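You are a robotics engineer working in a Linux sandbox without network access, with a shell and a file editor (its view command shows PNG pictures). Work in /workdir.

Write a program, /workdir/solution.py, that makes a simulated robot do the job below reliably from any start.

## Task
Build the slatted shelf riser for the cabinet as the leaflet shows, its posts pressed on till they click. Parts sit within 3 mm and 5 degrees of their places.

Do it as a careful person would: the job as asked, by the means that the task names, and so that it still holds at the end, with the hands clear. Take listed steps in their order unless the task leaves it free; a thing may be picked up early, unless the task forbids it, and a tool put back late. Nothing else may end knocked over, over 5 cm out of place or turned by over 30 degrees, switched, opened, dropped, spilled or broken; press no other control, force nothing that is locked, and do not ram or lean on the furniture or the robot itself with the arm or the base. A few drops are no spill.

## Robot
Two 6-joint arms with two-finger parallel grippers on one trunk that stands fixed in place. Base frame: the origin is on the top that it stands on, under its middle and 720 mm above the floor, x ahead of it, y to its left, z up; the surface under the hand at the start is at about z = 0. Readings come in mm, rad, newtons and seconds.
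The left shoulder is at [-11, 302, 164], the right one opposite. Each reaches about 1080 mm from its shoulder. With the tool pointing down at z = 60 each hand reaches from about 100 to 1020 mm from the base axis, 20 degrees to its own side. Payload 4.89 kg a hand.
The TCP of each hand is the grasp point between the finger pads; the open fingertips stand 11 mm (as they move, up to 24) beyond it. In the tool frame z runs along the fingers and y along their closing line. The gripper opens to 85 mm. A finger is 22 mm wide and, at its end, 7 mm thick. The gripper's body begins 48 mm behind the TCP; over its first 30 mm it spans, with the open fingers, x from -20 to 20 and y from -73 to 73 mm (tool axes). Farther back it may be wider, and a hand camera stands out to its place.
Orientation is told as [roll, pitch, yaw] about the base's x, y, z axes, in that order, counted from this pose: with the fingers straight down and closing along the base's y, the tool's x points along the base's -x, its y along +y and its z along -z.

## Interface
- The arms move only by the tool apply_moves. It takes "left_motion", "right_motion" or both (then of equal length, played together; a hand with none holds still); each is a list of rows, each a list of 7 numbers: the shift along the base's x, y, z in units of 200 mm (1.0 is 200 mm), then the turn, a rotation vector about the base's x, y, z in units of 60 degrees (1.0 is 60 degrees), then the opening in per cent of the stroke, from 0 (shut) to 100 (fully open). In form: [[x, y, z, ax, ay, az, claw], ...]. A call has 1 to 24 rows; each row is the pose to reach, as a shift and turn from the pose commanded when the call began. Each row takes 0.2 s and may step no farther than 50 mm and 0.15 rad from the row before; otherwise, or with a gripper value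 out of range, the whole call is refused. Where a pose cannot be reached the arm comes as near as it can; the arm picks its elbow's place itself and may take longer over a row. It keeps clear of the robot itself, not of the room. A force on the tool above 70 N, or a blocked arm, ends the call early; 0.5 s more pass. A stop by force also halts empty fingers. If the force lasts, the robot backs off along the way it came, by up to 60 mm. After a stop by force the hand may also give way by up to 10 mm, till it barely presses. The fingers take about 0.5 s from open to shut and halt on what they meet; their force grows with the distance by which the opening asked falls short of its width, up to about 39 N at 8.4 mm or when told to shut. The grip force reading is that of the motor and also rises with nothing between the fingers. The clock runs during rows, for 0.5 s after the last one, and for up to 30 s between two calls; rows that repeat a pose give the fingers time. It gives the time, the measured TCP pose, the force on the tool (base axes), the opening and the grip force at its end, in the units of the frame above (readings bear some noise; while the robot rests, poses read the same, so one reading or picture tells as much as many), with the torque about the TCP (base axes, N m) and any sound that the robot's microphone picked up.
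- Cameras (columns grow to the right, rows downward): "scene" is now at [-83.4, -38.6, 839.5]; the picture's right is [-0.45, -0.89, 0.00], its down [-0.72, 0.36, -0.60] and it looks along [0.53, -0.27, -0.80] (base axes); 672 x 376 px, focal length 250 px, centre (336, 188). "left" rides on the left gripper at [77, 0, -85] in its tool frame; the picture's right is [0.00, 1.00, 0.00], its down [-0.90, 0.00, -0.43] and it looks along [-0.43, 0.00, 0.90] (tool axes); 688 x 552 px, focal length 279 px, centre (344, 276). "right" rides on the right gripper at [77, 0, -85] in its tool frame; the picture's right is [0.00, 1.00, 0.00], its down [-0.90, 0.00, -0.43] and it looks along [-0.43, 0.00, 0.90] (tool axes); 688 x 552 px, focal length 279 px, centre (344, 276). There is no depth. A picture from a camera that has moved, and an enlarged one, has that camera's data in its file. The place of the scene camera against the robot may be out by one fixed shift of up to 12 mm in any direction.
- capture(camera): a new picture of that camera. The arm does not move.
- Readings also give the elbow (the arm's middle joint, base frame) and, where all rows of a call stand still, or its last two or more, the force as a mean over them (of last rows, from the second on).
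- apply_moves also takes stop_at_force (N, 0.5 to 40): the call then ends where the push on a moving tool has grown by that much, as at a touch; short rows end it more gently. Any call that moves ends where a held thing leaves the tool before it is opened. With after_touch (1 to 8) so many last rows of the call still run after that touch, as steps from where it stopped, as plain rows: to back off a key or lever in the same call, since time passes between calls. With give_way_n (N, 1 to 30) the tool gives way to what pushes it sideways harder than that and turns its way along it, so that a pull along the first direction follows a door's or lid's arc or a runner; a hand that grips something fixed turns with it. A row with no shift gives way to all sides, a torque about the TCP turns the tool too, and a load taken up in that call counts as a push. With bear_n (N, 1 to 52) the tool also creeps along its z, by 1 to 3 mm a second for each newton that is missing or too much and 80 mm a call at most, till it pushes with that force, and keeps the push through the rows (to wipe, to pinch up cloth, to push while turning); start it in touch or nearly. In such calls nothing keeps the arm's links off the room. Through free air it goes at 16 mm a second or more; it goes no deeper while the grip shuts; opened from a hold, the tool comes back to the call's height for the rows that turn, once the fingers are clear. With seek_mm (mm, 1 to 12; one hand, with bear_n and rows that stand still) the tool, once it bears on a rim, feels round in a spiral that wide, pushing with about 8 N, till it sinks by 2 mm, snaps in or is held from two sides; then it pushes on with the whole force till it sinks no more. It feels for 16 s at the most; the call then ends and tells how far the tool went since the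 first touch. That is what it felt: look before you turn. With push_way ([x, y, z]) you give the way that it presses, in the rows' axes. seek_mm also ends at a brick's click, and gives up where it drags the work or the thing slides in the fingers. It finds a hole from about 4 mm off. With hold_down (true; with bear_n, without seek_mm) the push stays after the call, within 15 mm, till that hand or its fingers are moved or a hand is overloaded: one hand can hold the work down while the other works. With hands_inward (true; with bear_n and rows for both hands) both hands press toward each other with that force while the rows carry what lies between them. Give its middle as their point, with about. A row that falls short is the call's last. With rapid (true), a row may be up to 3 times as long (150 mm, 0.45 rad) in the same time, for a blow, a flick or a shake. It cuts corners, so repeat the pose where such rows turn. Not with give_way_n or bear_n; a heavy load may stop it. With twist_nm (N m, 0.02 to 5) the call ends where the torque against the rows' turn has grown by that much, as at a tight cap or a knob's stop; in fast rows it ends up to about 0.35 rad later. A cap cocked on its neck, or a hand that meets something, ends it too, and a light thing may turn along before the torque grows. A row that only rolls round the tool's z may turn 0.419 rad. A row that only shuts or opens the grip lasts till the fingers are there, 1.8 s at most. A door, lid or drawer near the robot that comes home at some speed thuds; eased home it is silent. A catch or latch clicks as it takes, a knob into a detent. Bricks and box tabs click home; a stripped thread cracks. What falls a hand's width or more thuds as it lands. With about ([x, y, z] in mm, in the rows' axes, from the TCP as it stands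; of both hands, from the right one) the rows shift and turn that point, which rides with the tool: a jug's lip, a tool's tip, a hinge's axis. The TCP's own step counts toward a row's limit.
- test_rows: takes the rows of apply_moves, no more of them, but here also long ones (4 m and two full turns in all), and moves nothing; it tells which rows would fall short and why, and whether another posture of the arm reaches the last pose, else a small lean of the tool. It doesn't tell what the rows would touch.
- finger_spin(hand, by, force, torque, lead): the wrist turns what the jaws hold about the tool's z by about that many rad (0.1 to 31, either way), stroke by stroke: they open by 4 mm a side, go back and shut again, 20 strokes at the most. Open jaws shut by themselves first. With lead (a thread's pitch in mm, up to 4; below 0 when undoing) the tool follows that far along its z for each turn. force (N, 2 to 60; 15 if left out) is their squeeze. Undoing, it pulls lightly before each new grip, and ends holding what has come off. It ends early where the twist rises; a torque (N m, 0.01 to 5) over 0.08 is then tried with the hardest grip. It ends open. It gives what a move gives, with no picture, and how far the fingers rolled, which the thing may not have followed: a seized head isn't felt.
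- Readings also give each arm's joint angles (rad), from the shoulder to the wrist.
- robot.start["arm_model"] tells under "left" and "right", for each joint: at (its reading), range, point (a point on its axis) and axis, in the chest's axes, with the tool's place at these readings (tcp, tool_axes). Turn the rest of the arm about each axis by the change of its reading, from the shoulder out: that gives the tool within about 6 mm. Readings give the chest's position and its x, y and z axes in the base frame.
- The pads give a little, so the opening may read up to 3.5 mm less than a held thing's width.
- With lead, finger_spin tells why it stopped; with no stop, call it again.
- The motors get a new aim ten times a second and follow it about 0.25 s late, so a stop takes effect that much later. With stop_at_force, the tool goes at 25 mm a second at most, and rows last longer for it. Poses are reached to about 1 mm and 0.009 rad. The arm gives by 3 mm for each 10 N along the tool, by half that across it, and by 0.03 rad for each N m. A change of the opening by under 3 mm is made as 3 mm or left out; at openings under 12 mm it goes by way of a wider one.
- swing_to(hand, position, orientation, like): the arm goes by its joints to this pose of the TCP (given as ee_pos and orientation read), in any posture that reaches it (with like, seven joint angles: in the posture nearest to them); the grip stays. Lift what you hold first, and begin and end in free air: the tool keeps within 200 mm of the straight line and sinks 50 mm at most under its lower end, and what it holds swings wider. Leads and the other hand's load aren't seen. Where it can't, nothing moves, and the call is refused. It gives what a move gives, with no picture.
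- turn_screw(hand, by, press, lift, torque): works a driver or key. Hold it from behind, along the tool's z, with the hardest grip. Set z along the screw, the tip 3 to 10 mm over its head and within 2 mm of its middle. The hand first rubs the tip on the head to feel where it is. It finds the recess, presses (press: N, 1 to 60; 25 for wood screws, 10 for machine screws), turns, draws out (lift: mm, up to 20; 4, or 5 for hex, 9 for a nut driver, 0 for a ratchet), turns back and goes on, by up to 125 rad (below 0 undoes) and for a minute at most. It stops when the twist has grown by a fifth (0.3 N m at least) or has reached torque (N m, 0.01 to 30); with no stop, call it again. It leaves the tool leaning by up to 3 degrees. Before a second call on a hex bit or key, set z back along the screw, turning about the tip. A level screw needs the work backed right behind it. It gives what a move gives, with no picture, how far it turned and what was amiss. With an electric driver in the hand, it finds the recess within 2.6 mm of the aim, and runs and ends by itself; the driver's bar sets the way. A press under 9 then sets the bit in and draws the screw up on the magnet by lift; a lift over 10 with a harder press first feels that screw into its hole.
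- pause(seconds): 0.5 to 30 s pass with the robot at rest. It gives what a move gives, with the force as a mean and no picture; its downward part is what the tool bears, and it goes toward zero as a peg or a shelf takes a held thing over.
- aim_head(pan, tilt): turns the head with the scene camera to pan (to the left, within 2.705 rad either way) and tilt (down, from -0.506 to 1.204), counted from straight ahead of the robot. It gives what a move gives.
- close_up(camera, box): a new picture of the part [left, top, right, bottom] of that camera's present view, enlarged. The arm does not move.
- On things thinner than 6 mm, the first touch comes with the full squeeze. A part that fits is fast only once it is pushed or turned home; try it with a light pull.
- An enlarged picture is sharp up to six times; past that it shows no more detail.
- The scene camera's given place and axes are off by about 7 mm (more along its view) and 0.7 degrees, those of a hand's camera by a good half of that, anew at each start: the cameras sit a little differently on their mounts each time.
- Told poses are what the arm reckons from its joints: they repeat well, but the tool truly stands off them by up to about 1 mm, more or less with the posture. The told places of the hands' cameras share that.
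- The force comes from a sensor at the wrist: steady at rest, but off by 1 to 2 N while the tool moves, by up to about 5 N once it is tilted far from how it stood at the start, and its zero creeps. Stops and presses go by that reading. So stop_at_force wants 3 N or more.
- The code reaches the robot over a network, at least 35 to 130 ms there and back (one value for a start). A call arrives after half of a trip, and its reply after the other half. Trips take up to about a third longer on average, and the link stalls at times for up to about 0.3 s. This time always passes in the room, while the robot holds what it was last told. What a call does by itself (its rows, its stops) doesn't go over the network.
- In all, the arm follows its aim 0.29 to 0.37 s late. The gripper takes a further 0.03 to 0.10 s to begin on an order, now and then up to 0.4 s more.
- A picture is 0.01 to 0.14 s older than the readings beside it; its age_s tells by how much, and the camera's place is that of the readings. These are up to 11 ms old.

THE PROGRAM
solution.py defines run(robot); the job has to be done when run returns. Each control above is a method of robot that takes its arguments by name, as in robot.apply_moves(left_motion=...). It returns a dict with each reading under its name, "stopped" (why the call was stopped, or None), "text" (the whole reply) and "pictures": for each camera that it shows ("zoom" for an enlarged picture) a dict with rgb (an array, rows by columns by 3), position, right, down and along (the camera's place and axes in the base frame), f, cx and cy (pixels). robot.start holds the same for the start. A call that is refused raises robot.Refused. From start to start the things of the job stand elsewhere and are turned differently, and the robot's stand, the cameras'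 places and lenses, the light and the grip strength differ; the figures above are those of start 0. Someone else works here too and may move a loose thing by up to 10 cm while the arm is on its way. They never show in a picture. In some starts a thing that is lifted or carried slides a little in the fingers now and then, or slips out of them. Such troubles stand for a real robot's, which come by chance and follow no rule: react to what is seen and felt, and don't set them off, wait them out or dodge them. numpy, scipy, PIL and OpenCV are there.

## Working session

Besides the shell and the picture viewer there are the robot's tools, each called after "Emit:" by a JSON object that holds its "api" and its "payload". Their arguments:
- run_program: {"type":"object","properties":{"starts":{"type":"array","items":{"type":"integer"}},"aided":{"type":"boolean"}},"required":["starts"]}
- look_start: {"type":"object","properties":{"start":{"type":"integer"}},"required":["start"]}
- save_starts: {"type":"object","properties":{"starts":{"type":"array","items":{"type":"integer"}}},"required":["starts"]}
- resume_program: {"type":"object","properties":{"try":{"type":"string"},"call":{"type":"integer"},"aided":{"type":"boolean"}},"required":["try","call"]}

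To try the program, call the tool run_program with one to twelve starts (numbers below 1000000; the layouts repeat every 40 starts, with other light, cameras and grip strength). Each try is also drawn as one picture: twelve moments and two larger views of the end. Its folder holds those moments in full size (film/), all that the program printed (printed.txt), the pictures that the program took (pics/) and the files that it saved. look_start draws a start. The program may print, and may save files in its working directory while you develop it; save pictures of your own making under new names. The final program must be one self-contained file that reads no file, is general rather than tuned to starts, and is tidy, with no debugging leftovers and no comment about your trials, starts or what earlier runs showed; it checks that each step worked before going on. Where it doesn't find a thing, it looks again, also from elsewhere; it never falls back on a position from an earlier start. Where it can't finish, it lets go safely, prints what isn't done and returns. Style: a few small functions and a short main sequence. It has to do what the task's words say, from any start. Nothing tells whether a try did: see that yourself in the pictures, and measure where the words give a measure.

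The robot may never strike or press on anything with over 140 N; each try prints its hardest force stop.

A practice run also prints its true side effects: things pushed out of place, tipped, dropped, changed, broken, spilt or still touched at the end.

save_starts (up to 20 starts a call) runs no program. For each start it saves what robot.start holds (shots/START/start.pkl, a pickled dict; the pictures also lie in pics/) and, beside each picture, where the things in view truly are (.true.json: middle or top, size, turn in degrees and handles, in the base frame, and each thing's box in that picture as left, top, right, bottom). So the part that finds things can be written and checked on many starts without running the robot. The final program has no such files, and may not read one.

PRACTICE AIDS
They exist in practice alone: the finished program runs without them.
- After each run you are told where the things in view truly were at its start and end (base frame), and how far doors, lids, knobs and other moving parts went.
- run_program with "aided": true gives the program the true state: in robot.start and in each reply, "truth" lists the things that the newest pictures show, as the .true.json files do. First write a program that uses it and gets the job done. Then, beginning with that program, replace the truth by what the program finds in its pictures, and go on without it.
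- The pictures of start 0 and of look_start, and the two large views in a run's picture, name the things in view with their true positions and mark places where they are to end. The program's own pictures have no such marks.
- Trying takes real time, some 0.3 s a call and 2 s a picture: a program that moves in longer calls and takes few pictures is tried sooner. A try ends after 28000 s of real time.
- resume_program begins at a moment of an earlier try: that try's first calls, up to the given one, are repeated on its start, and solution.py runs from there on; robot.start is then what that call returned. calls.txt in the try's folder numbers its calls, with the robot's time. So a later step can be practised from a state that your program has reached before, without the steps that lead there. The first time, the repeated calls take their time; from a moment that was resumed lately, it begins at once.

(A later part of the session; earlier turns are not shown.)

Emit:
{"api": "run_program", "payload": {"starts": [61,63,64,65,67,70,71,72,73,75,78,42]}}

```text
start 61: the program ran to its end; ended at 440 s after 316 calls; force stops 0; side effects: none; picture: runs/022_start61/film.png
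truly, at the start (base frame, mm): riser frame middle [385.0, -465.0, 19.0], turned -178.0 degrees; side rail middle [305.0, -814.0, 29.0], turned -104.0 degrees; side rail middle [340.0, -941.0, 24.0], turned -66.0 degrees; slat middle [324.0, -119.0, 19.0], turned -2.0 degrees; slat middle [323.0, -166.0, 19.0], turned -2.0 degrees; slat middle [321.0, -213.0, 19.0], turned -2.0 degrees; slat middle [319.0, -260.0, 19.0], turned -2.0 degrees; slat middle [318.0, -307.0, 19.0], turned -2.0 degrees; corner post middle [288.0, -680.0, 54.0], turned -104.0 degrees; corner post middle [273.0, -738.0, 54.0], turned -104.0 degrees; corner post middle [385.0, -705.0, 54.0], turned -104.0 degrees; corner post middle [370.0, -763.0, 54.0], turned -104.0 degrees; parts tray middle [314.0, -780.0, 11.0], turned -104.0 degrees; parts tray middle [321.0, -213.0, 7.0], turned -92.0 degrees; yellow t-shirt middle [182.0, 100.0, 22.0], its own corners (two of the hem, then the upper outer ends) [[131.0, 77.0, 3.0], [186.0, 106.0, 2.0], [214.0, 38.0, 1.0], [138.0, 215.0, 1.0]], the middle of its top edge [227.0, 135.0, 2.0], 22% lying open
truly, at the end (base frame, mm): riser frame middle [394.0, -460.0, 19.0], turned 177.0 degrees; side rail middle [505.0, -466.0, 124.0], turned -3.0 degrees; side rail middle [284.0, -455.0, 124.0], turned -3.0 degrees; slat middle [399.0, -381.0, 141.0], turned -3.0 degrees; slat middle [397.0, -420.0, 141.0], turned -2.0 degrees; slat middle [395.0, -460.0, 141.0], turned -3.0 degrees; slat middle [393.0, -500.0, 141.0], turned -3.0 degrees; slat middle [391.0, -540.0, 141.0], turned -2.0 degrees; corner post middle [509.0, -380.0, 67.0], turned -93.0 degrees; corner post middle [288.0, -369.0, 67.0], turned -93.0 degrees; leaflet middle [625.0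, -485.0, 133.0], turned -90.0 degrees; parts tray middle [314.0, -780.0, 11.0], turned -104.0 degrees; parts tray middle [321.0, -213.0, 7.0], turned -92.0 degrees
Looking again: the frame has moved.
The riser is built.

start 63: the program ran to its end; ended at 490 s after 332 calls; force stops 0; side effects: none; picture: runs/022_start63/film.png
truly, at the start (base frame, mm): riser frame middle [339.0, -450.0, 19.0], turned -95.0 degrees; side rail middle [355.0, -813.0, 29.0], turned 98.0 degrees; side rail middle [317.0, -893.0, 22.0], turned 83.0 degrees; slat middle [308.0, -65.0, 19.0], turned 3.0 degrees; slat middle [310.0, -112.0, 19.0], turned 3.0 degrees; slat middle [313.0, -159.0, 19.0], turned 3.0 degrees; slat middle [315.0, -206.0, 19.0], turned 3.0 degrees; slat middle [318.0, -253.0, 19.0], turned 3.0 degrees; corner post middle [290.0, -640.0, 54.0], turned -90.0 degrees; corner post middle [290.0, -700.0, 54.0], turned -90.0 degrees; corner post middle [390.0, -640.0, 54.0], turned -90.0 degrees; corner post middle [390.0, -700.0, 54.0], turned -90.0 degrees; parts tray middle [313.0, -159.0, 7.0], turned -87.0 degrees; leaflet middle [628.0, -457.0, 133.0], turned -88.0 degrees; parts tray middle [340.0, -730.0, 11.0], turned -90.0 degrees; yellow t-shirt middle [182.0, 150.0, 22.0], its own corners (two of the hem, then the upper outer ends) [[131.0, 127.0, 3.0], [186.0, 156.0, 2.0], [214.0, 88.0, 1.0], [138.0, 265.0, 1.0]], the middle of its top edge [227.0, 185.0, 2.0], 22% lying open
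truly, at the end (base frame, mm): riser frame middle [394.0, -449.0, 19.0], turned -96.0 degrees; side rail middle [382.0, -559.0, 124.0], turned 84.0 degrees; side rail middle [406.0, -340.0, 124.0], turned 84.0 degrees; slat middle [315.0, -440.0, 141.0], turned 84.0 degrees; slat middle [355.0, -445.0, 141.0], turned 84.0 degrees; slat middle [395.0, -450.0, 141.0], turned 84.0 degrees; slat middle [435.0, -455.0, 141.0], turned 84.0 degrees; slat middle [474.0, -458.0, 141.0], turned 84.0 degrees; corner post middle [467.0, -568.0, 67.0], turned -96.0 degrees; corner post middle [491.0, -348.0, 67.0], turned -96.0 degrees; corner post middle [297.0, -550.0, 67.0], turned -96.0 degrees; leaflet middle [628.0, -457.0, 133.0], turned -88.0 degrees; parts tray middle [313.0, -159.0, 7.0], turned -87.0 degrees; yellow t-shirt middle [182.0, 150.0, 22.0], its own corners (two of the hem, then the upper outer ends) [[131.0, 127.0, 3.0], [186.0, 156.0, 2.0], [214.0, 88.0, 1.0], [138.0, 265.0, 1.0]], the middle of its top edge [227.0, 185.0, 2.0], 22% lying open
truly, parts that move: spice box left front ear turns from 90 (shut) to 0 (open) degrees: -0 at the start, -0 to -0 on the way, -0 at the end; spice box left side turns from 90 (shut) to 0 (open) degrees: -0 at the start, -0 to -0 on the way, -0 at the end; spice box left lid wing turns from 90 (shut) to 0 (open) degrees: 0 at the start, 0 to 0 on the way, 0 at the end; spice box left back ear turns from 90 (shut) to 0 (open) degrees: 0 at the start, 0 to 0 on the way, 0 at the end
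Looking again: the slat slipped out.
The riser is built.

start 64: the program ran to its end; ended at 519 s after 361 calls; force stops 0; side effects: none; picture: runs/022_start64/film.png
truly, at the start (base frame, mm): riser frame middle [339.0, -507.0, 19.0], turned -88.0 degrees; side rail middle [243.0, -814.0, 27.0], turned 80.0 degrees; side rail middle [301.0, -920.0, 25.0], turned 110.0 degrees; slat middle [333.0, -137.0, 19.0], turned -1.0 degrees; slat middle [332.0, -184.0, 19.0], turned -1.0 degrees; slat middle [332.0, -231.0, 19.0], turned -1.0 degrees; slat middle [331.0, -278.0, 19.0], turned -1.0 degrees; slat middle [331.0, -325.0, 19.0], turned -1.0 degrees; corner post middle [289.0, -692.0, 54.0], turned -91.0 degrees; corner post middle [288.0, -752.0, 54.0], turned -91.0 degrees; corner post middle [389.0, -694.0, 54.0], turned -91.0 degrees; corner post middle [388.0, -754.0, 54.0], turned -91.0 degrees; parts tray middle [338.0, -783.0, 11.0], turned -91.0 degrees; parts tray middle [332.0, -231.0, 7.0], turned -91.0 degrees; yellow t-shirt middle [182.0, 100.0, 22.0], its own corners (two of the hem, then the upper outer ends) [[131.0, 77.0, 3.0], [186.0, 106.0, 2.0], [214.0, 38.0, 1.0], [138.0, 215.0, 1.0]], the middle of its top edge [227.0, 135.0, 2.0], 22% lying open
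truly, at the end (base frame, mm): riser frame middle [382.0, -508.0, 19.0], turned -88.0 degrees; side rail middle [386.0, -618.0, 124.0], turned 93.0 degrees; side rail middle [377.0, -398.0, 124.0], turned 93.0 degrees; slat middle [303.0, -511.0, 141.0], turned -88.0 degrees; slat middle [342.0, -510.0, 141.0], turned -88.0 degrees; slat middle [382.0, -508.0, 141.0], turned -88.0 degrees; slat middle [422.0, -506.0, 141.0], turned -88.0 degrees; slat middle [462.0, -504.0, 141.0], turned -88.0 degrees; corner post middle [472.0, -615.0, 67.0], turned -88.0 degrees; corner post middle [463.0, -394.0, 67.0], turned -87.0 degrees; corner post middle [301.0, -622.0, 67.0], turned -88.0 degrees; leaflet middle [616.0, -507.0, 133.0], turned -93.0 degrees; parts tray middle [338.0, -783.0, 11.0], turned -91.0 degrees
truly, parts that move: spice box left front ear turns from 90 (shut) to 0 (open) degrees: -0 at the start, -0 to -0 on the way, -0 at the end; spice box left side turns from 90 (shut) to 0 (open) degrees: -0 at the start, -0 to -0 on the way, -0 at the end; spice box left back ear turns from 90 (shut) to 0 (open) degrees: 0 at the start, 0 to 0 on the way, 0 at the end
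Looking again: something is in the fingers' way to the slat.
Looking again: something is in the fingers' way to the slat.
The riser is built.

start 65: the program ran to its end; ended at 408 s after 293 calls; force stops 0; side effects: none; picture: runs/022_start65/film.png
truly, at the start (base frame, mm): riser frame middle [340.0, -550.0, 19.0], turned -90.0 degrees; side rail middle [328.0, -865.0, 29.0], turned -89.0 degrees; side rail middle [308.0, -953.0, 25.0], turned 130.0 degrees; slat middle [336.0, -177.0, 19.0], turned -3.0 degrees; slat middle [334.0, -224.0, 19.0], turned -3.0 degrees; slat middle [331.0, -271.0, 19.0], turned -3.0 degrees; slat middle [329.0, -317.0, 19.0], turned -3.0 degrees; slat middle [327.0, -364.0, 19.0], turned -3.0 degrees; corner post middle [277.0, -740.0, 54.0], turned -89.0 degrees; corner post middle [278.0, -800.0, 54.0], turned -89.0 degrees; corner post middle [377.0, -739.0, 54.0], turned -89.0 degrees; corner post middle [378.0, -799.0, 54.0], turned -89.0 degrees; parts tray middle [328.0, -830.0, 11.0], turned -89.0 degrees; parts tray middle [331.0, -271.0, 7.0], turned -93.0 degrees; yellow t-shirt middle [182.0, 50.0, 22.0], its own corners (two of the hem, then the upper outer ends) [[131.0, 27.0, 3.0], [186.0, 56.0, 2.0], [214.0, -12.0, 1.0], [138.0, 165.0, 1.0]], the middle of its top edge [227.0, 85.0, 2.0], 22% lying open
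truly, at the end (base frame, mm): riser frame middle [379.0, -551.0, 19.0], turned -89.0 degrees; side rail middle [381.0, -661.0, 124.0], turned -89.0 degrees; side rail middle [379.0, -440.0, 124.0], turned 91.0 degrees; slat middle [301.0, -552.0, 141.0], turned -89.0 degrees; slat middle [341.0, -551.0, 141.0], turned -89.0 degrees; slat middle [380.0, -550.0, 141.0], turned -89.0 degrees; slat middle [420.0, -550.0, 141.0], turned -89.0 degrees; slat middle [459.0, -549.0, 141.0], turned -89.0 degrees; corner post middle [466.0, -661.0, 67.0], turned -89.0 degrees; corner post middle [464.0, -440.0, 67.0], turned -89.0 degrees; corner post middle [295.0, -662.0, 67.0], turned -90.0 degrees; corner post middle [293.0, -441.0, 67.0], turned -90.0 degrees; leaflet middle [620.0, -486.0, 133.0], turned -90.0 degrees; parts tray middle [328.0, -830.0, 11.0], turned -89.0 degrees
truly, parts that move: spice box front wall turns from 90 (shut) to 0 (open) degrees: -0 at the start, -0 to -0 on the way, -0 at the end; spice box inner wall turns from 90 (shut) to 0 (open) degrees: 0 at the start, 0 to 0 on the way, 0 at the end; spice box back wall turns from 90 (shut) to 0 (open) degrees: -0 at the start, -0 to -0 on the way, -0 at the end; spice box lid turns from 90 (shut) to 0 (open) degrees: 0 at the start, 0 to 0 on the way, 0 at the end; spice box left lid wing turns from 90 (shut) to 0 (open) degrees: 0 at the start, 0 to 0 on the way, 0 at the end
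The riser is built.

start 67: the program ran to its end; ended at 215 s after 163 calls; force stops 0; side effects: none; picture: runs/022_start67/film.png
truly, at the start (base frame, mm): riser frame middle [293.0, -449.0, 19.0], turned 96.0 degrees; side rail middle [196.0, -890.0, 22.0], turned -77.0 degrees; side rail middle [336.0, -709.0, 26.0], turned 2.0 degrees; slat middle [211.0, -64.0, 19.0], turned 6.0 degrees; slat middle [217.0, -111.0, 19.0], turned 6.0 degrees; slat middle [222.0, -158.0, 19.0], turned 6.0 degrees; slat middle [227.0, -204.0, 19.0], turned 6.0 degrees; slat middle [232.0, -251.0, 19.0], turned 6.0 degrees; corner post middle [191.0, -637.0, 54.0], turned -89.0 degrees; corner post middle [192.0, -697.0, 54.0], turned -89.0 degrees; corner post middle [291.0, -635.0, 54.0], turned -89.0 degrees; corner post middle [292.0, -695.0, 54.0], turned -89.0 degrees; parts tray middle [242.0, -726.0, 11.0], turned -89.0 degrees; parts tray middle [222.0, -158.0, 7.0], turned -84.0 degrees
truly, at the end (base frame, mm): riser frame middle [339.0, -470.0, 19.0], turned 88.0 degrees; side rail middle [196.0, -890.0, 22.0], turned -77.0 degrees; side rail middle [336.0, -709.0, 26.0], turned 2.0 degrees; slat middle [211.0, -64.0, 19.0], turned 6.0 degrees; slat middle [217.0, -111.0, 19.0], turned 6.0 degrees; slat middle [222.0, -158.0, 19.0], turned 6.0 degrees; slat middle [227.0, -204.0, 19.0], turned 6.0 degrees; slat middle [232.0, -251.0, 19.0], turned 6.0 degrees; corner post middle [421.0, -582.0, 67.0], turned -92.0 degrees; corner post middle [427.0, -362.0, 67.0], turned -92.0 degrees; corner post middle [250.0, -578.0, 67.0], turned -92.0 degrees; corner post middle [256.0, -357.0, 67.0], turned 88.0 degrees; leaflet middle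 [535.0, -478.0, 133.0], turned -90.0 degrees; parts tray middle [242.0, -726.0, 11.0], turned -89.0 degrees
Looking again: the hand did not get where it was sent.
Looking again: the hand did not get where it was sent.
Not finished: the rails could not all be put on. Still to put on: rail, rail, slat, slat, slat, slat, slat.

start 70: the program ran to its end; ended at 665 s after 497 calls; force stops 1, the hardest at 70 N; side effects: none; picture: runs/022_start70/film.png
truly, at the start (base frame, mm): riser frame middle [333.0, -438.0, 19.0], turned -89.0 degrees; side rail middle [407.0, -769.0, 27.0], turned 97.0 degrees; side rail middle [227.0, -822.0, 26.0], turned 84.0 degrees; slat middle [340.0, -76.0, 19.0], turned 0.0 degrees; slat middle [340.0, -123.0, 19.0], turned 0.0 degrees; slat middle [340.0, -170.0, 19.0], turned 0.0 degrees; slat middle [340.0, -217.0, 19.0], turned 0.0 degrees; slat middle [340.0, -264.0, 19.0], turned 0.0 degrees; corner post middle [281.0, -631.0, 54.0], turned -91.0 degrees; corner post middle [279.0, -691.0, 54.0], turned -91.0 degrees; corner post middle [381.0, -633.0, 54.0], turned -91.0 degrees; corner post middle [379.0, -693.0, 54.0], turned -91.0 degrees; leaflet middle [611.0, -453.0, 133.0], turned -92.0 degrees; parts tray middle [328.0, -722.0, 11.0], turned -91.0 degrees; parts tray middle [340.0, -170.0, 7.0], turned -90.0 degrees
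truly, at the end (base frame, mm): riser frame middle [392.0, -447.0, 19.0], turned -88.0 degrees; side rail middle [389.0, -337.0, 124.0], turned 92.0 degrees; side rail middle [395.0, -558.0, 124.0], turned 92.0 degrees; slat middle [313.0, -450.0, 141.0], turned -88.0 degrees; slat middle [353.0, -449.0, 141.0], turned -88.0 degrees; slat middle [393.0, -448.0, 141.0], turned -88.0 degrees; slat middle [433.0, -446.0, 141.0], turned -88.0 degrees; slat middle [473.0, -445.0, 141.0], turned -88.0 degrees; corner post middle [480.0, -555.0, 67.0], turned -89.0 degrees; corner post middle [303.0, -339.0, 67.0], turned -178.0 degrees; corner post middle [474.0, -334.0, 67.0], turned -88.0 degrees; corner post middle [309.0, -560.0, 67.0], turned -88.0 degrees; leaflet middle [611.0, -454.0, 133.0], turned -93.0 degrees; parts tray middle [328.0, -722.0, 11.0], turned -91.0 degrees; yellow t-shirt middle [182.0, 150.0, 22.0], its own corners (two of the hem, then the upper outer ends) [[131.0, 127.0, 3.0], [186.0, 156.0, 2.0], [214.0, 88.0, 1.0], [138.0, 265.0, 1.0]], the middle of its top edge [227.0, 185.0, 2.0], 22% lying open
Looking again: the post slipped out.
Looking again: something is in the fingers' way to the slat.
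Looking again: the hand did not get where it was sent.
Looking again: something is in the fingers' way to the slat.
Looking again: the slat slipped out.
The riser is built.

start 71: the program ran to its end; ended at 402 s after 283 calls; force stops 0; side effects: none; picture: runs/022_start71/film.png
truly, at the start (base frame, mm): riser frame middle [334.0, -454.0, 19.0], turned -85.0 degrees; side rail middle [331.0, -882.0, 22.0], turned 91.0 degrees; side rail middle [289.0, -837.0, 29.0], turned 93.0 degrees; slat middle [341.0, -62.0, 19.0], turned -4.0 degrees; slat middle [338.0, -108.0, 19.0], turned -4.0 degrees; slat middle [335.0, -155.0, 19.0], turned -4.0 degrees; slat middle [332.0, -202.0, 19.0], turned -4.0 degrees; slat middle [329.0, -249.0, 19.0], turned -4.0 degrees; corner post middle [290.0, -640.0, 54.0], turned -90.0 degrees; corner post middle [290.0, -700.0, 54.0], turned -90.0 degrees; corner post middle [390.0, -640.0, 54.0], turned -90.0 degrees; corner post middle [390.0, -700.0, 54.0], turned -90.0 degrees; parts tray middle [335.0, -155.0, 7.0], turned -94.0 degrees; parts tray middle [340.0, -730.0, 11.0], turned -90.0 degrees; yellow t-shirt middle [182.0, 150.0, 22.0], its own corners (two of the hem, then the upper outer ends) [[131.0, 127.0, 3.0], [186.0, 156.0, 2.0], [214.0, 88.0, 1.0], [138.0, 265.0, 1.0]], the middle of its top edge [227.0, 185.0, 2.0], 22% lying open
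truly, at the end (base frame, mm): riser frame middle [410.0, -434.0, 19.0], turned -86.0 degrees; side rail middle [403.0, -324.0, 124.0], turned 94.0 degrees; side rail middle [418.0, -544.0, 124.0], turned 94.0 degrees; slat middle [331.0, -440.0, 141.0], turned -86.0 degrees; slat middle [371.0, -437.0, 141.0], turned -86.0 degrees; slat middle [411.0, -434.0, 141.0], turned -86.0 degrees; slat middle [451.0, -430.0, 141.0], turned -86.0 degrees; slat middle [490.0, -428.0, 141.0], turned -86.0 degrees; corner post middle [502.0, -538.0, 67.0], turned -86.0 degrees; corner post middle [488.0, -318.0, 67.0], turned -86.0 degrees; leaflet middle [629.0, -466.0, 133.0], turned -91.0 degrees; parts tray middle [340.0, -730.0, 11.0], turned -90.0 degrees; yellow t-shirt middle [182.0, 150.0, 22.0], its own corners (two of the hem, then the upper outer ends) [[131.0, 127.0, 3.0], [186.0, 156.0, 2.0], [214.0, 88.0, 1.0], [138.0, 265.0, 1.0]], the middle of its top edge [227.0, 185.0, 2.0], 22% lying open
Looking again: the frame has moved.
The riser is built.

start 72: the program ran to its end; ended at 417 s after 289 calls; force stops 0; side effects: none; picture: runs/022_start72/film.png
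truly, at the start (base frame, mm): riser frame middle [336.0, -455.0, 19.0], turned -90.0 degrees; side rail middle [408.0, -783.0, 26.0], turned -75.0 degrees; side rail middle [340.0, -894.0, 24.0], turned -60.0 degrees; slat middle [322.0, -85.0, 19.0], turned 1.0 degrees; slat middle [322.0, -132.0, 19.0], turned 1.0 degrees; slat middle [323.0, -179.0, 19.0], turned 1.0 degrees; slat middle [323.0, -226.0, 19.0], turned 1.0 degrees; slat middle [324.0, -273.0, 19.0], turned 1.0 degrees; corner post middle [262.0, -645.0, 54.0], turned -89.0 degrees; corner post middle [263.0, -705.0, 54.0], turned -89.0 degrees; corner post middle [362.0, -643.0, 54.0], turned -89.0 degrees; corner post middle [363.0, -703.0, 54.0], turned -89.0 degrees; parts tray middle [323.0, -179.0, 7.0], turned -89.0 degrees; parts tray middle [313.0, -734.0, 11.0], turned -89.0 degrees; yellow t-shirt middle [182.0, 150.0, 22.0], its own corners (two of the hem, then the upper outer ends) [[131.0, 127.0, 3.0], [186.0, 156.0, 2.0], [214.0, 88.0, 1.0], [138.0, 265.0, 1.0]], the middle of its top edge [227.0, 185.0, 2.0], 22% lying open
truly, at the end (base frame, mm): riser frame middle [389.0, -464.0, 19.0], turned -88.0 degrees; side rail middle [392.0, -575.0, 124.0], turned -89.0 degrees; side rail middle [386.0, -354.0, 124.0], turned -88.0 degrees; slat middle [310.0, -467.0, 141.0], turned -89.0 degrees; slat middle [349.0, -466.0, 141.0], turned -89.0 degrees; slat middle [389.0, -464.0, 141.0], turned -89.0 degrees; slat middle [429.0, -463.0, 141.0], turned -89.0 degrees; slat middle [469.0, -462.0, 141.0], turned -88.0 degrees; corner post middle [477.0, -572.0, 67.0], turned -89.0 degrees; corner post middle [471.0, -351.0, 67.0], turned -89.0 degrees; corner post middle [306.0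, -577.0, 67.0], turned -89.0 degrees; corner post middle [300.0, -356.0, 67.0], turned -88.0 degrees; leaflet middle [611.0, -419.0, 133.0], turned -89.0 degrees; parts tray middle [313.0, -734.0, 11.0], turned -89.0 degrees; yellow t-shirt middle [182.0, 150.0, 22.0], its own corners (two of the hem, then the upper outer ends) [[131.0, 127.0, 3.0], [186.0, 156.0, 2.0], [214.0, 88.0, 1.0], [138.0, 265.0, 1.0]], the middle of its top edge [227.0, 185.0, 2.0], 22% lying open
truly, parts that move: spice box front wall turns from 90 (shut) to 0 (open) degrees: -0 at the start, -0 to -0 on the way, -0 at the end; spice box inner wall turns from 90 (shut) to 0 (open) degrees: 0 at the start, 0 to 0 on the way, 0 at the end; spice box back wall turns from 90 (shut) to 0 (open) degrees: -0 at the start, -0 to -0 on the way, -0 at the end; spice box lid turns from 90 (shut) to 0 (open) degrees: 0 at the start, 0 to 0 on the way, 0 at the end; spice box left lid wing turns from 90 (shut) to 0 (open) degrees: 0 at the start, 0 to 0 on the way, 0 at the end
The riser is built.

start 73: the program ran to its end; ended at 423 s after 310 calls; force stops 0; side effects: none; picture: runs/022_start73/film.png
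truly, at the start (base frame, mm): riser frame middle [392.0, -441.0, 19.0], turned 93.0 degrees; side rail middle [337.0, -768.0, 29.0], turned -88.0 degrees; side rail middle [381.0, -868.0, 24.0], turned 70.0 degrees; slat middle [325.0, -72.0, 19.0], turned 1.0 degrees; slat middle [326.0, -119.0, 19.0], turned 1.0 degrees; slat middle [327.0, -166.0, 19.0], turned 1.0 degrees; slat middle [328.0, -213.0, 19.0], turned 1.0 degrees; slat middle [329.0, -260.0, 19.0], turned 1.0 degrees; corner post middle [283.0, -644.0, 54.0], turned -88.0 degrees; corner post middle [285.0, -704.0, 54.0], turned -88.0 degrees; corner post middle [383.0, -641.0, 54.0], turned -88.0 degrees; corner post middle [385.0, -701.0, 54.0], turned -88.0 degrees; parts tray middle [336.0, -733.0, 11.0], turned -88.0 degrees; parts tray middle [327.0, -166.0, 7.0], turned -89.0 degrees; yellow t-shirt middle [182.0, 150.0, 22.0], its own corners (two of the hem, then the upper outer ends) [[131.0, 127.0, 3.0], [186.0, 156.0, 2.0], [214.0, 88.0, 1.0], [138.0, 265.0, 1.0]], the middle of its top edge [227.0, 185.0, 2.0], 22% lying open
truly, at the end (base frame, mm): riser frame middle [393.0, -441.0, 19.0], turned 93.0 degrees; side rail middle [398.0, -552.0, 124.0], turned -87.0 degrees; side rail middle [388.0, -331.0, 124.0], turned 93.0 degrees; slat middle [314.0, -444.0, 141.0], turned -87.0 degrees; slat middle [353.0, -442.0, 141.0], turned -88.0 degrees; slat middle [394.0, -440.0, 141.0], turned -87.0 degrees; slat middle [433.0, -439.0, 141.0], turned -87.0 degrees; slat middle [473.0, -437.0, 141.0], turned -87.0 degrees; corner post middle [483.0, -547.0, 67.0], turned -87.0 degrees; corner post middle [473.0, -327.0, 67.0], turned -88.0 degrees; corner post middle [312.0, -555.0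, 67.0], turned -87.0 degrees; leaflet middle [616.0, -423.0, 133.0], turned -92.0 degrees; parts tray middle [336.0, -733.0, 11.0], turned -88.0 degrees; yellow t-shirt middle [182.0, 150.0, 22.0], its own corners (two of the hem, then the upper outer ends) [[131.0, 127.0, 3.0], [186.0, 156.0, 2.0], [214.0, 88.0, 1.0], [138.0, 265.0, 1.0]], the middle of its top edge [227.0, 185.0, 2.0], 22% lying open
truly, parts that move: spice box left front ear turns from 90 (shut) to 0 (open) degrees: -0 at the start, -0 to -0 on the way, -0 at the end; spice box left side turns from 90 (shut) to 0 (open) degrees: -0 at the start, -0 to -0 on the way, -0 at the end; spice box left back ear turns from 90 (shut) to 0 (open) degrees: 0 at the start, 0 to 0 on the way, 0 at the end; spice box left lid wing turns from 90 (shut) to 0 (open) degrees: 0 at the start, 0 to 0 on the way, 0 at the end
Looking again: something is in the fingers' way to the slat.
The riser is built.

start 75: the program ran to its end; ended at 386 s after 284 calls; force stops 0; side effects: none; picture: runs/022_start75/film.png
truly, at the start (base frame, mm): riser frame middle [340.0, -450.0, 19.0], turned -90.0 degrees; side rail middle [334.0, -763.0, 29.0], turned -86.0 degrees; side rail middle [429.0, -822.0, 27.0], turned -95.0 degrees; slat middle [319.0, -71.0, 19.0], turned 0.0 degrees; slat middle [319.0, -118.0, 19.0], turned 0.0 degrees; slat middle [319.0, -165.0, 19.0], turned 0.0 degrees; slat middle [319.0, -212.0, 19.0], turned 0.0 degrees; slat middle [319.0, -259.0, 19.0], turned 0.0 degrees; corner post middle [276.0, -642.0, 54.0], turned -86.0 degrees; corner post middle [280.0, -701.0, 54.0], turned -86.0 degrees; corner post middle [375.0, -635.0, 54.0], turned -86.0 degrees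; corner post middle [379.0, -694.0, 54.0], turned -86.0 degrees; parts tray middle [332.0, -728.0, 11.0], turned -86.0 degrees; parts tray middle [319.0, -165.0, 7.0], turned -90.0 degrees; yellow t-shirt middle [182.0, 150.0, 22.0], its own corners (two of the hem, then the upper outer ends) [[131.0, 127.0, 3.0], [186.0, 156.0, 2.0], [214.0, 88.0, 1.0], [138.0, 265.0, 1.0]], the middle of its top edge [227.0, 185.0, 2.0], 22% lying open
truly, at the end (base frame, mm): riser frame middle [394.0, -451.0, 19.0], turned -90.0 degrees; side rail middle [395.0, -562.0, 124.0], turned -90.0 degrees; side rail middle [394.0, -341.0, 124.0], turned -90.0 degrees; slat middle [315.0, -452.0, 141.0], turned -90.0 degrees; slat middle [355.0, -451.0, 141.0], turned -90.0 degrees; slat middle [395.0, -451.0, 141.0], turned -90.0 degrees; slat middle [435.0, -451.0, 141.0], turned -90.0 degrees; slat middle [474.0, -450.0, 141.0], turned -90.0 degrees; corner post middle [481.0, -561.0, 67.0], turned -90.0 degrees; corner post middle [479.0, -340.0, 67.0], turned -90.0 degrees; corner post middle [310.0, -562.0, 67.0], turned -90.0 degrees; corner post middle [308.0, -341.0, 67.0], turned -90.0 degrees; leaflet middle [620.0, -416.0, 133.0], turned -90.0 degrees; parts tray middle [332.0, -728.0, 11.0], turned -86.0 degrees; yellow t-shirt middle [182.0, 150.0, 22.0], its own corners (two of the hem, then the upper outer ends) [[131.0, 127.0, 3.0], [186.0, 156.0, 2.0], [214.0, 88.0, 1.0], [138.0, 265.0, 1.0]], the middle of its top edge [227.0, 185.0, 2.0], 22% lying open
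The riser is built.

start 78: the program ran to its end; ended at 796 s after 522 calls; force stops 0; side effects: none; picture: runs/022_start78/film.png
truly, at the start (base frame, mm): riser frame middle [358.0, -453.0, 19.0], turned -99.0 degrees; side rail middle [340.0, -765.0, 29.0], turned -90.0 degrees; side rail middle [340.0, -820.0, 29.0], turned -90.0 degrees; slat middle [330.0, -66.0, 19.0], turned 1.0 degrees; slat middle [331.0, -113.0, 19.0], turned 1.0 degrees; slat middle [332.0, -160.0, 19.0], turned 1.0 degrees; slat middle [333.0, -207.0, 19.0], turned 1.0 degrees; slat middle [334.0, -254.0, 19.0], turned 1.0 degrees; corner post middle [290.0, -640.0, 54.0], turned -90.0 degrees; corner post middle [290.0, -700.0, 54.0], turned -90.0 degrees; corner post middle [390.0, -640.0, 54.0], turned -90.0 degrees; corner post middle [390.0, -700.0, 54.0], turned -90.0 degrees; parts tray middle [340.0, -730.0, 11.0], turned -90.0 degrees; parts tray middle [332.0, -160.0, 7.0], turned -89.0 degrees
truly, at the end (base frame, mm): riser frame middle [392.0, -452.0, 19.0], turned -99.0 degrees; side rail middle [337.0, -767.0, 29.0], turned -86.0 degrees; side rail middle [340.0, -820.0, 29.0], turned -90.0 degrees; slat middle [330.0, -66.0, 19.0], turned 1.0 degrees; slat middle [331.0, -113.0, 19.0], turned 1.0 degrees; slat middle [332.0, -160.0, 19.0], turned 1.0 degrees; slat middle [333.0, -207.0, 19.0], turned 1.0 degrees; slat middle [334.0, -254.0, 19.0], turned 1.0 degrees; corner post middle [458.0, -575.0, 67.0], turned -99.0 degrees; corner post middle [286.0, -746.0, 42.0], turned 171.0 degrees; corner post middle [494.0, -357.0, 67.0], turned -99.0 degrees; corner post middle [290.0, -548.0, 67.0], turned -99.0 degrees; yellow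 t-shirt middle [182.0, 150.0, 22.0], its own corners (two of the hem, then the upper outer ends) [[131.0, 127.0, 3.0], [186.0, 156.0, 2.0], [214.0, 88.0, 1.0], [138.0, 265.0, 1.0]], the middle of its top edge [227.0, 185.0, 2.0], 22% lying open
Looking again: the post slipped out.
Looking again: there is no post that the hand can take.
Looking again: there is no post that the hand can take.
Looking again: there is no post that the hand can take.
Looking again: there is no post that the hand can take.
Looking again: there is no post that the hand can take.
Looking again: there is no place to look from.
Looking again: there is no place to look from.
Not finished: the posts could not all be put on. Still to put on: post, rail, rail, slat, slat, slat, slat, slat.

start 42: the program ran to its end; ended at 445 s after 298 calls; force stops 0; side effects: none; picture: runs/022_start42/film.png
truly, at the start (base frame, mm): riser frame middle [356.0, -463.0, 19.0], turned -8.0 degrees; side rail middle [223.0, -745.0, 21.0], turned 111.0 degrees; side rail middle [308.0, -859.0, 25.0], turned 115.0 degrees; slat middle [324.0, -62.0, 19.0], turned 0.0 degrees; slat middle [324.0, -109.0, 19.0], turned 0.0 degrees; slat middle [324.0, -156.0, 19.0], turned 0.0 degrees; slat middle [324.0, -203.0, 19.0], turned 0.0 degrees; slat middle [324.0, -250.0, 19.0], turned 0.0 degrees; corner post middle [257.0, -648.0, 54.0], turned -86.0 degrees; corner post middle [261.0, -704.0, 55.0], turned -89.0 degrees; corner post middle [357.0, -641.0, 54.0], turned -86.0 degrees; corner post middle [361.0, -701.0, 54.0], turned -86.0 degrees; parts tray middle [313.0, -734.0, 11.0], turned -86.0 degrees; parts tray middle [324.0, -156.0, 7.0], turned -90.0 degrees; yellow t-shirt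 middle [182.0, 150.0, 22.0], its own corners (two of the hem, then the upper outer ends) [[131.0, 127.0, 3.0], [186.0, 156.0, 2.0], [214.0, 88.0, 1.0], [138.0, 265.0, 1.0]], the middle of its top edge [227.0, 185.0, 2.0], 22% lying open
truly, at the end (base frame, mm): riser frame middle [387.0, -412.0, 19.0], turned 2.0 degrees; side rail middle [276.0, -417.0, 124.0], turned -177.0 degrees; side rail middle [497.0, -407.0, 124.0], turned 3.0 degrees; slat middle [384.0, -332.0, 141.0], turned 3.0 degrees; slat middle [386.0, -372.0, 141.0], turned 3.0 degrees; slat middle [387.0, -412.0, 141.0], turned 3.0 degrees; slat middle [389.0, -452.0, 141.0], turned 3.0 degrees; slat middle [391.0, -492.0, 141.0], turned 3.0 degrees; corner post middle [493.0, -322.0, 67.0], turned -88.0 degrees; corner post middle [280.0, -502.0, 67.0], turned -88.0 degrees; corner post middle [273.0, -331.0, 67.0], turned -88.0 degrees; leaflet middle [618.0, -539.0, 133.0], turned -87.0 degrees; yellow t-shirt middle [182.0, 150.0, 22.0], its own corners (two of the hem, then the upper outer ends) [[131.0, 127.0, 3.0], [186.0, 156.0, 2.0], [214.0, 88.0, 1.0], [138.0, 265.0, 1.0]], the middle of its top edge [227.0, 185.0, 2.0], 22% lying open; parts tray middle [313.0, -734.0, 11.0], turned -86.0 degrees; parts tray middle [324.0, -156.0, 7.0], turned -90.0 degrees
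truly, parts that move: spice box right front ear turns from 90 (shut) to 0 (open) degrees: -0 at the start, -0 to -0 on the way, -0 at the end; spice box right side turns from 90 (shut) to 0 (open) degrees: -0 at the start, -0 to -0 on the way, -0 at the end; spice box inner wall turns from 90 (shut) to 0 (open) degrees: 0 at the start, 0 to 0 on the way, 0 at the end; spice box right back ear turns from 90 (shut) to 0 (open) degrees: 0 at the start, 0 to 0 on the way, 0 at the end; spice box right lid wing turns from 90 (shut) to 0 (open) degrees: 0 at the start, 0 to 0 on the way, 0 at the end; spice box back wall turns from 90 (shut) to 0 (open) degrees: -0 at the start, -0 to -0 on the way, -0 at the end; spice box lid turns from 90 (shut) to 0 (open) degrees: 0 at the start, 0 to 0 on the way, 0 at the end; spice box lid flap turns from 90 (shut) to 0 (open) degrees: 0 at the start, 0 to 0 on the way, 0 at the end
The riser is built.
```

```bash
cd /workdir; mkdir -p old/v22; cp geo.py vis.py find.py parts.py arm.py plan.py job.py solution.py old/v22/; ls runs/022_start67; head -c 1500 runs/022_start67/calls.txt; echo; tail -45 runs/022_start67/calls.txt | cut -c1-260
```

```text
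calls.txt
film
film.png
pics
printed.txt
solution.py
1 3.0 s apply_moves
2 3.0 s test_rows
3 5.0 s apply_moves
4 5.0 s capture
5 5.1 s test_rows
6 7.6 s apply_moves
7 7.7 s capture
8 7.8 s test_rows
9 10.5 s apply_moves
10 10.5 s capture
11 10.6 s test_rows
12 13.3 s apply_moves
13 13.4 s capture
14 15.0 s test_rows
15 19.7 s apply_moves
16 19.8 s capture
17 19.9 s test_rows
18 24.2 s apply_moves
19 24.2 s capture
20 24.3 s test_rows
21 28.7 s apply_moves
22 28.7 s capture
23 42.6 s test_rows
24 42.7 s test_rows
25 48.0 s apply_moves
26 48.1 s capture
27 51.3 s apply_moves
28 52.8 s apply_moves
29 54.2 s apply_moves
30 55.5 s apply_moves
31 56.9 s apply_moves
32 58.2 s apply_moves
33 59.5 s apply_moves
34 60.9 s apply_moves
35 62.2 s apply_moves
36 63.6 s apply_moves
37 65.1 s apply_moves
38 65.2 s test_rows
39 67.9 s apply_moves
40 68.0 s capture
41 68.0 s test_rows
42 70.2 s apply_moves
43 70.2 s capture
44 71.0 s test_rows
45 71.0 s test_rows
46 74.2 s apply_moves
47 74.2 s capture
48 77.5 s apply_moves
49 79.0 s apply_moves
50 80.5 s apply_moves
51 80.6 s test_rows
52 84.5 s apply_moves
53 84.6 s capture
54 84.7 s close_up
55 86.1 s apply_moves
56 88.9 s apply_moves
57 90.4 s apply_moves
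58 92.0 s apply_moves
59 93.5 s apply_moves
60 95.0 s apply_moves
61 96.6 s apply_moves
62 98.1 s apply_moves
63 99.7 s apply_moves
64 100.0 s test_rows
65 100.1 s test_rows
66 103.6 s apply_moves
67 103.6 s capture
68 106.8 s apply_moves
69 108.6 s apply_moves
70 110.1 s apply_moves
71 110.2 s test_rows
72 115.1 s apply_moves
73 115.2 s ca
119 157.2 s test_rows
120 157.3 s test_rows
121 157.3 s test_rows
122 157.4 s test_rows
123 157.5 s test_rows
124 157.6 s test_rows
125 157.6 s test_rows
126 157.7 s test_rows
127 157.8 s test_rows
128 160.5 s apply_moves
129 160.6 s capture
130 163.7 s apply_moves
131 165.3 s apply_moves
132 166.8 s apply_moves
133 166.9 s test_rows
134 172.4 s apply_moves
135 176.2 s apply_moves
136 176.2 s capture
137 176.3 s close_up
138 177.8 s apply_moves
139 180.6 s apply_moves
140 182.2 s apply_moves
141 183.7 s apply_moves
142 185.2 s apply_moves
143 186.8 s apply_moves
144 188.3 s apply_moves
145 189.9 s apply_moves
146 191.4 s apply_moves
147 191.5 s test_rows
148 197.0 s apply_moves
149 198.9 s apply_moves
150 199.0 s capture
151 199.1 s test_rows
152 201.2 s apply_moves
153 201.3 s capture
154 202.1 s test_rows
155 203.6 s apply_moves
156 205.0 s apply_moves
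157 206.7 s apply_moves
158 206.8 s test_rows
159 208.2 s apply_moves
160 209.6 s apply_moves
161 211.4 s apply_moves
162 212.8 s apply_moves
163 214.5 s apply_moves
```

View /workdir/runs/022_start67/film.png

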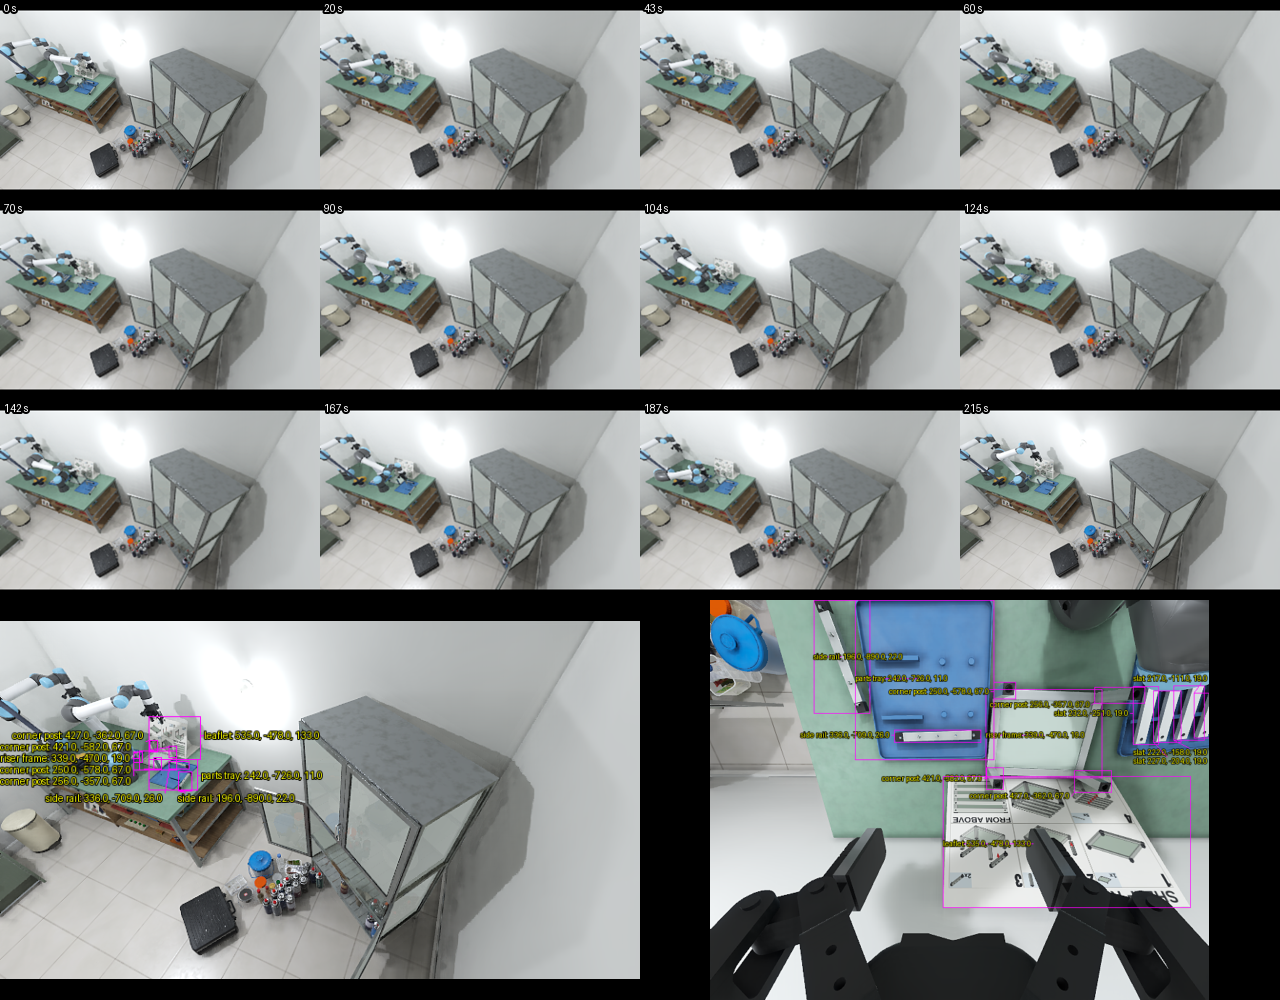

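```bash
cd /workdir; cat dev.py; cat mk.sh; cat show.py; sh mk.sh; grep -c hook solution.py
```

```text
import pickle, json, re, time, warnings
warnings.filterwarnings('ignore', 'Gimbal')
T00 = time.time()
cv2.setNumThreads(1)
np.set_printoptions(precision=2, suppress=True, linewidth=200)
LOG = open("log.txt", "w")
def log(*a):
    print(re.sub(r"(?<=\S) +", " ", " ".join(map(str, a))).replace("[ ", "[").replace(" ]", "]"), file=LOG, flush=True)
def brief(T):
    return np.r_[T[:3, 3], Rotation.from_matrix(T[:3, :3]).as_euler("ZYX", degrees=True)]
def log_move(arm, poses, options):
    r = arm.reply
    extra = {k: v for k, v in r.items() if not k.startswith(("left_", "right_", "chest", "head", "text", "pictures", "time_s", "truth", "right joints", "left joints")) and v}
    T = poses[-1]
    extra = {k[:30]: str(v)[:110] for k, v in extra.items() if not k.startswith("stopped in")}
    if "changed by as much" in str(extra.get("stopped")): extra["stopped"] = "touch"
    log(f"  {arm.side[0]} t={r['time_s']}/{time.time()-T00:.0f} to", brief(T @ DOWN).round(1), "e", np.r_[arm.T[:3, 3] - T[:3, 3], to_twist(arm.T @ inv(T))[3:]].round(1), "F", arm.force, "gap", arm.gap, options or "", extra or "")
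def record(tag, things, views):
    RECORDS.append(dict(tag=tag, things=[(getattr(t.shape, "name", len(t.shape.boxes)), t.T.copy()) for t in things], cal=View.mount_error.copy(),
                        views=[(v.told[:3, 3].copy(), v.f, v.gap) for v in views]))
    pickle.dump(RECORDS, open("records.pkl", "wb"))
RECORDS = []
cd /workdir; python3 build.py geo.py vis.py find.py parts.py dev.py arm.py plan.py job.py $@ && python3 -m py_compile solution.py
import sys
from dbg import *
from parts import *
def records(run):
    R=pickle.load(open(f'runs/{run}/records.pkl','rb'))
    pics=[p[:-5] for p in sorted(glob.glob(f'runs/{run}/pics/*.json')) if 'right' in p or 'zoom' in p]
    meta=[json.load(open(p+'.json')) for p in pics]
    last=0
    for r in R:
        r['pics']=[]
        for pos,f,gap in r['views']:
            c=[i for i,m in enumerate(meta) if norm(np.array(m['position'])-pos)<0.06 and abs(m['f']-f)<1]
            r['pics'].append((pics[min(c,key=lambda i:abs(i-last))],gap)); last=pics.index(r['pics'][-1][0])
    return R
def shape_of(n):
    if isinstance(n,str): return dict(post=POST,rail=RAIL,slat=SLAT)[n]
    return FRAME if n==len(FRAME.boxes) else frame_with(SEATS[:4])
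def get(r):
    View.mount_error=r['cal']
    return [Thing(shape_of(n),T.copy()) for n,T in r['things']],[load(p,g) for p,g in r['pics']]
if __name__=='__main__':
    R=records(sys.argv[1])
    if len(sys.argv)==2:
        print(' '.join(f"{i}:{r['tag']}({r['pics'][0][0].split('/')[-1][:3]})" for i,r in enumerate(R)))
    else:
        ims=[]
        for i in sys.argv[2:]:
            th,vs=get(R[int(i)])
            ims+=[draw(v,th) for v in vs[:4]]
        sheet(ims,'/tmp/o.png',2)
0
```

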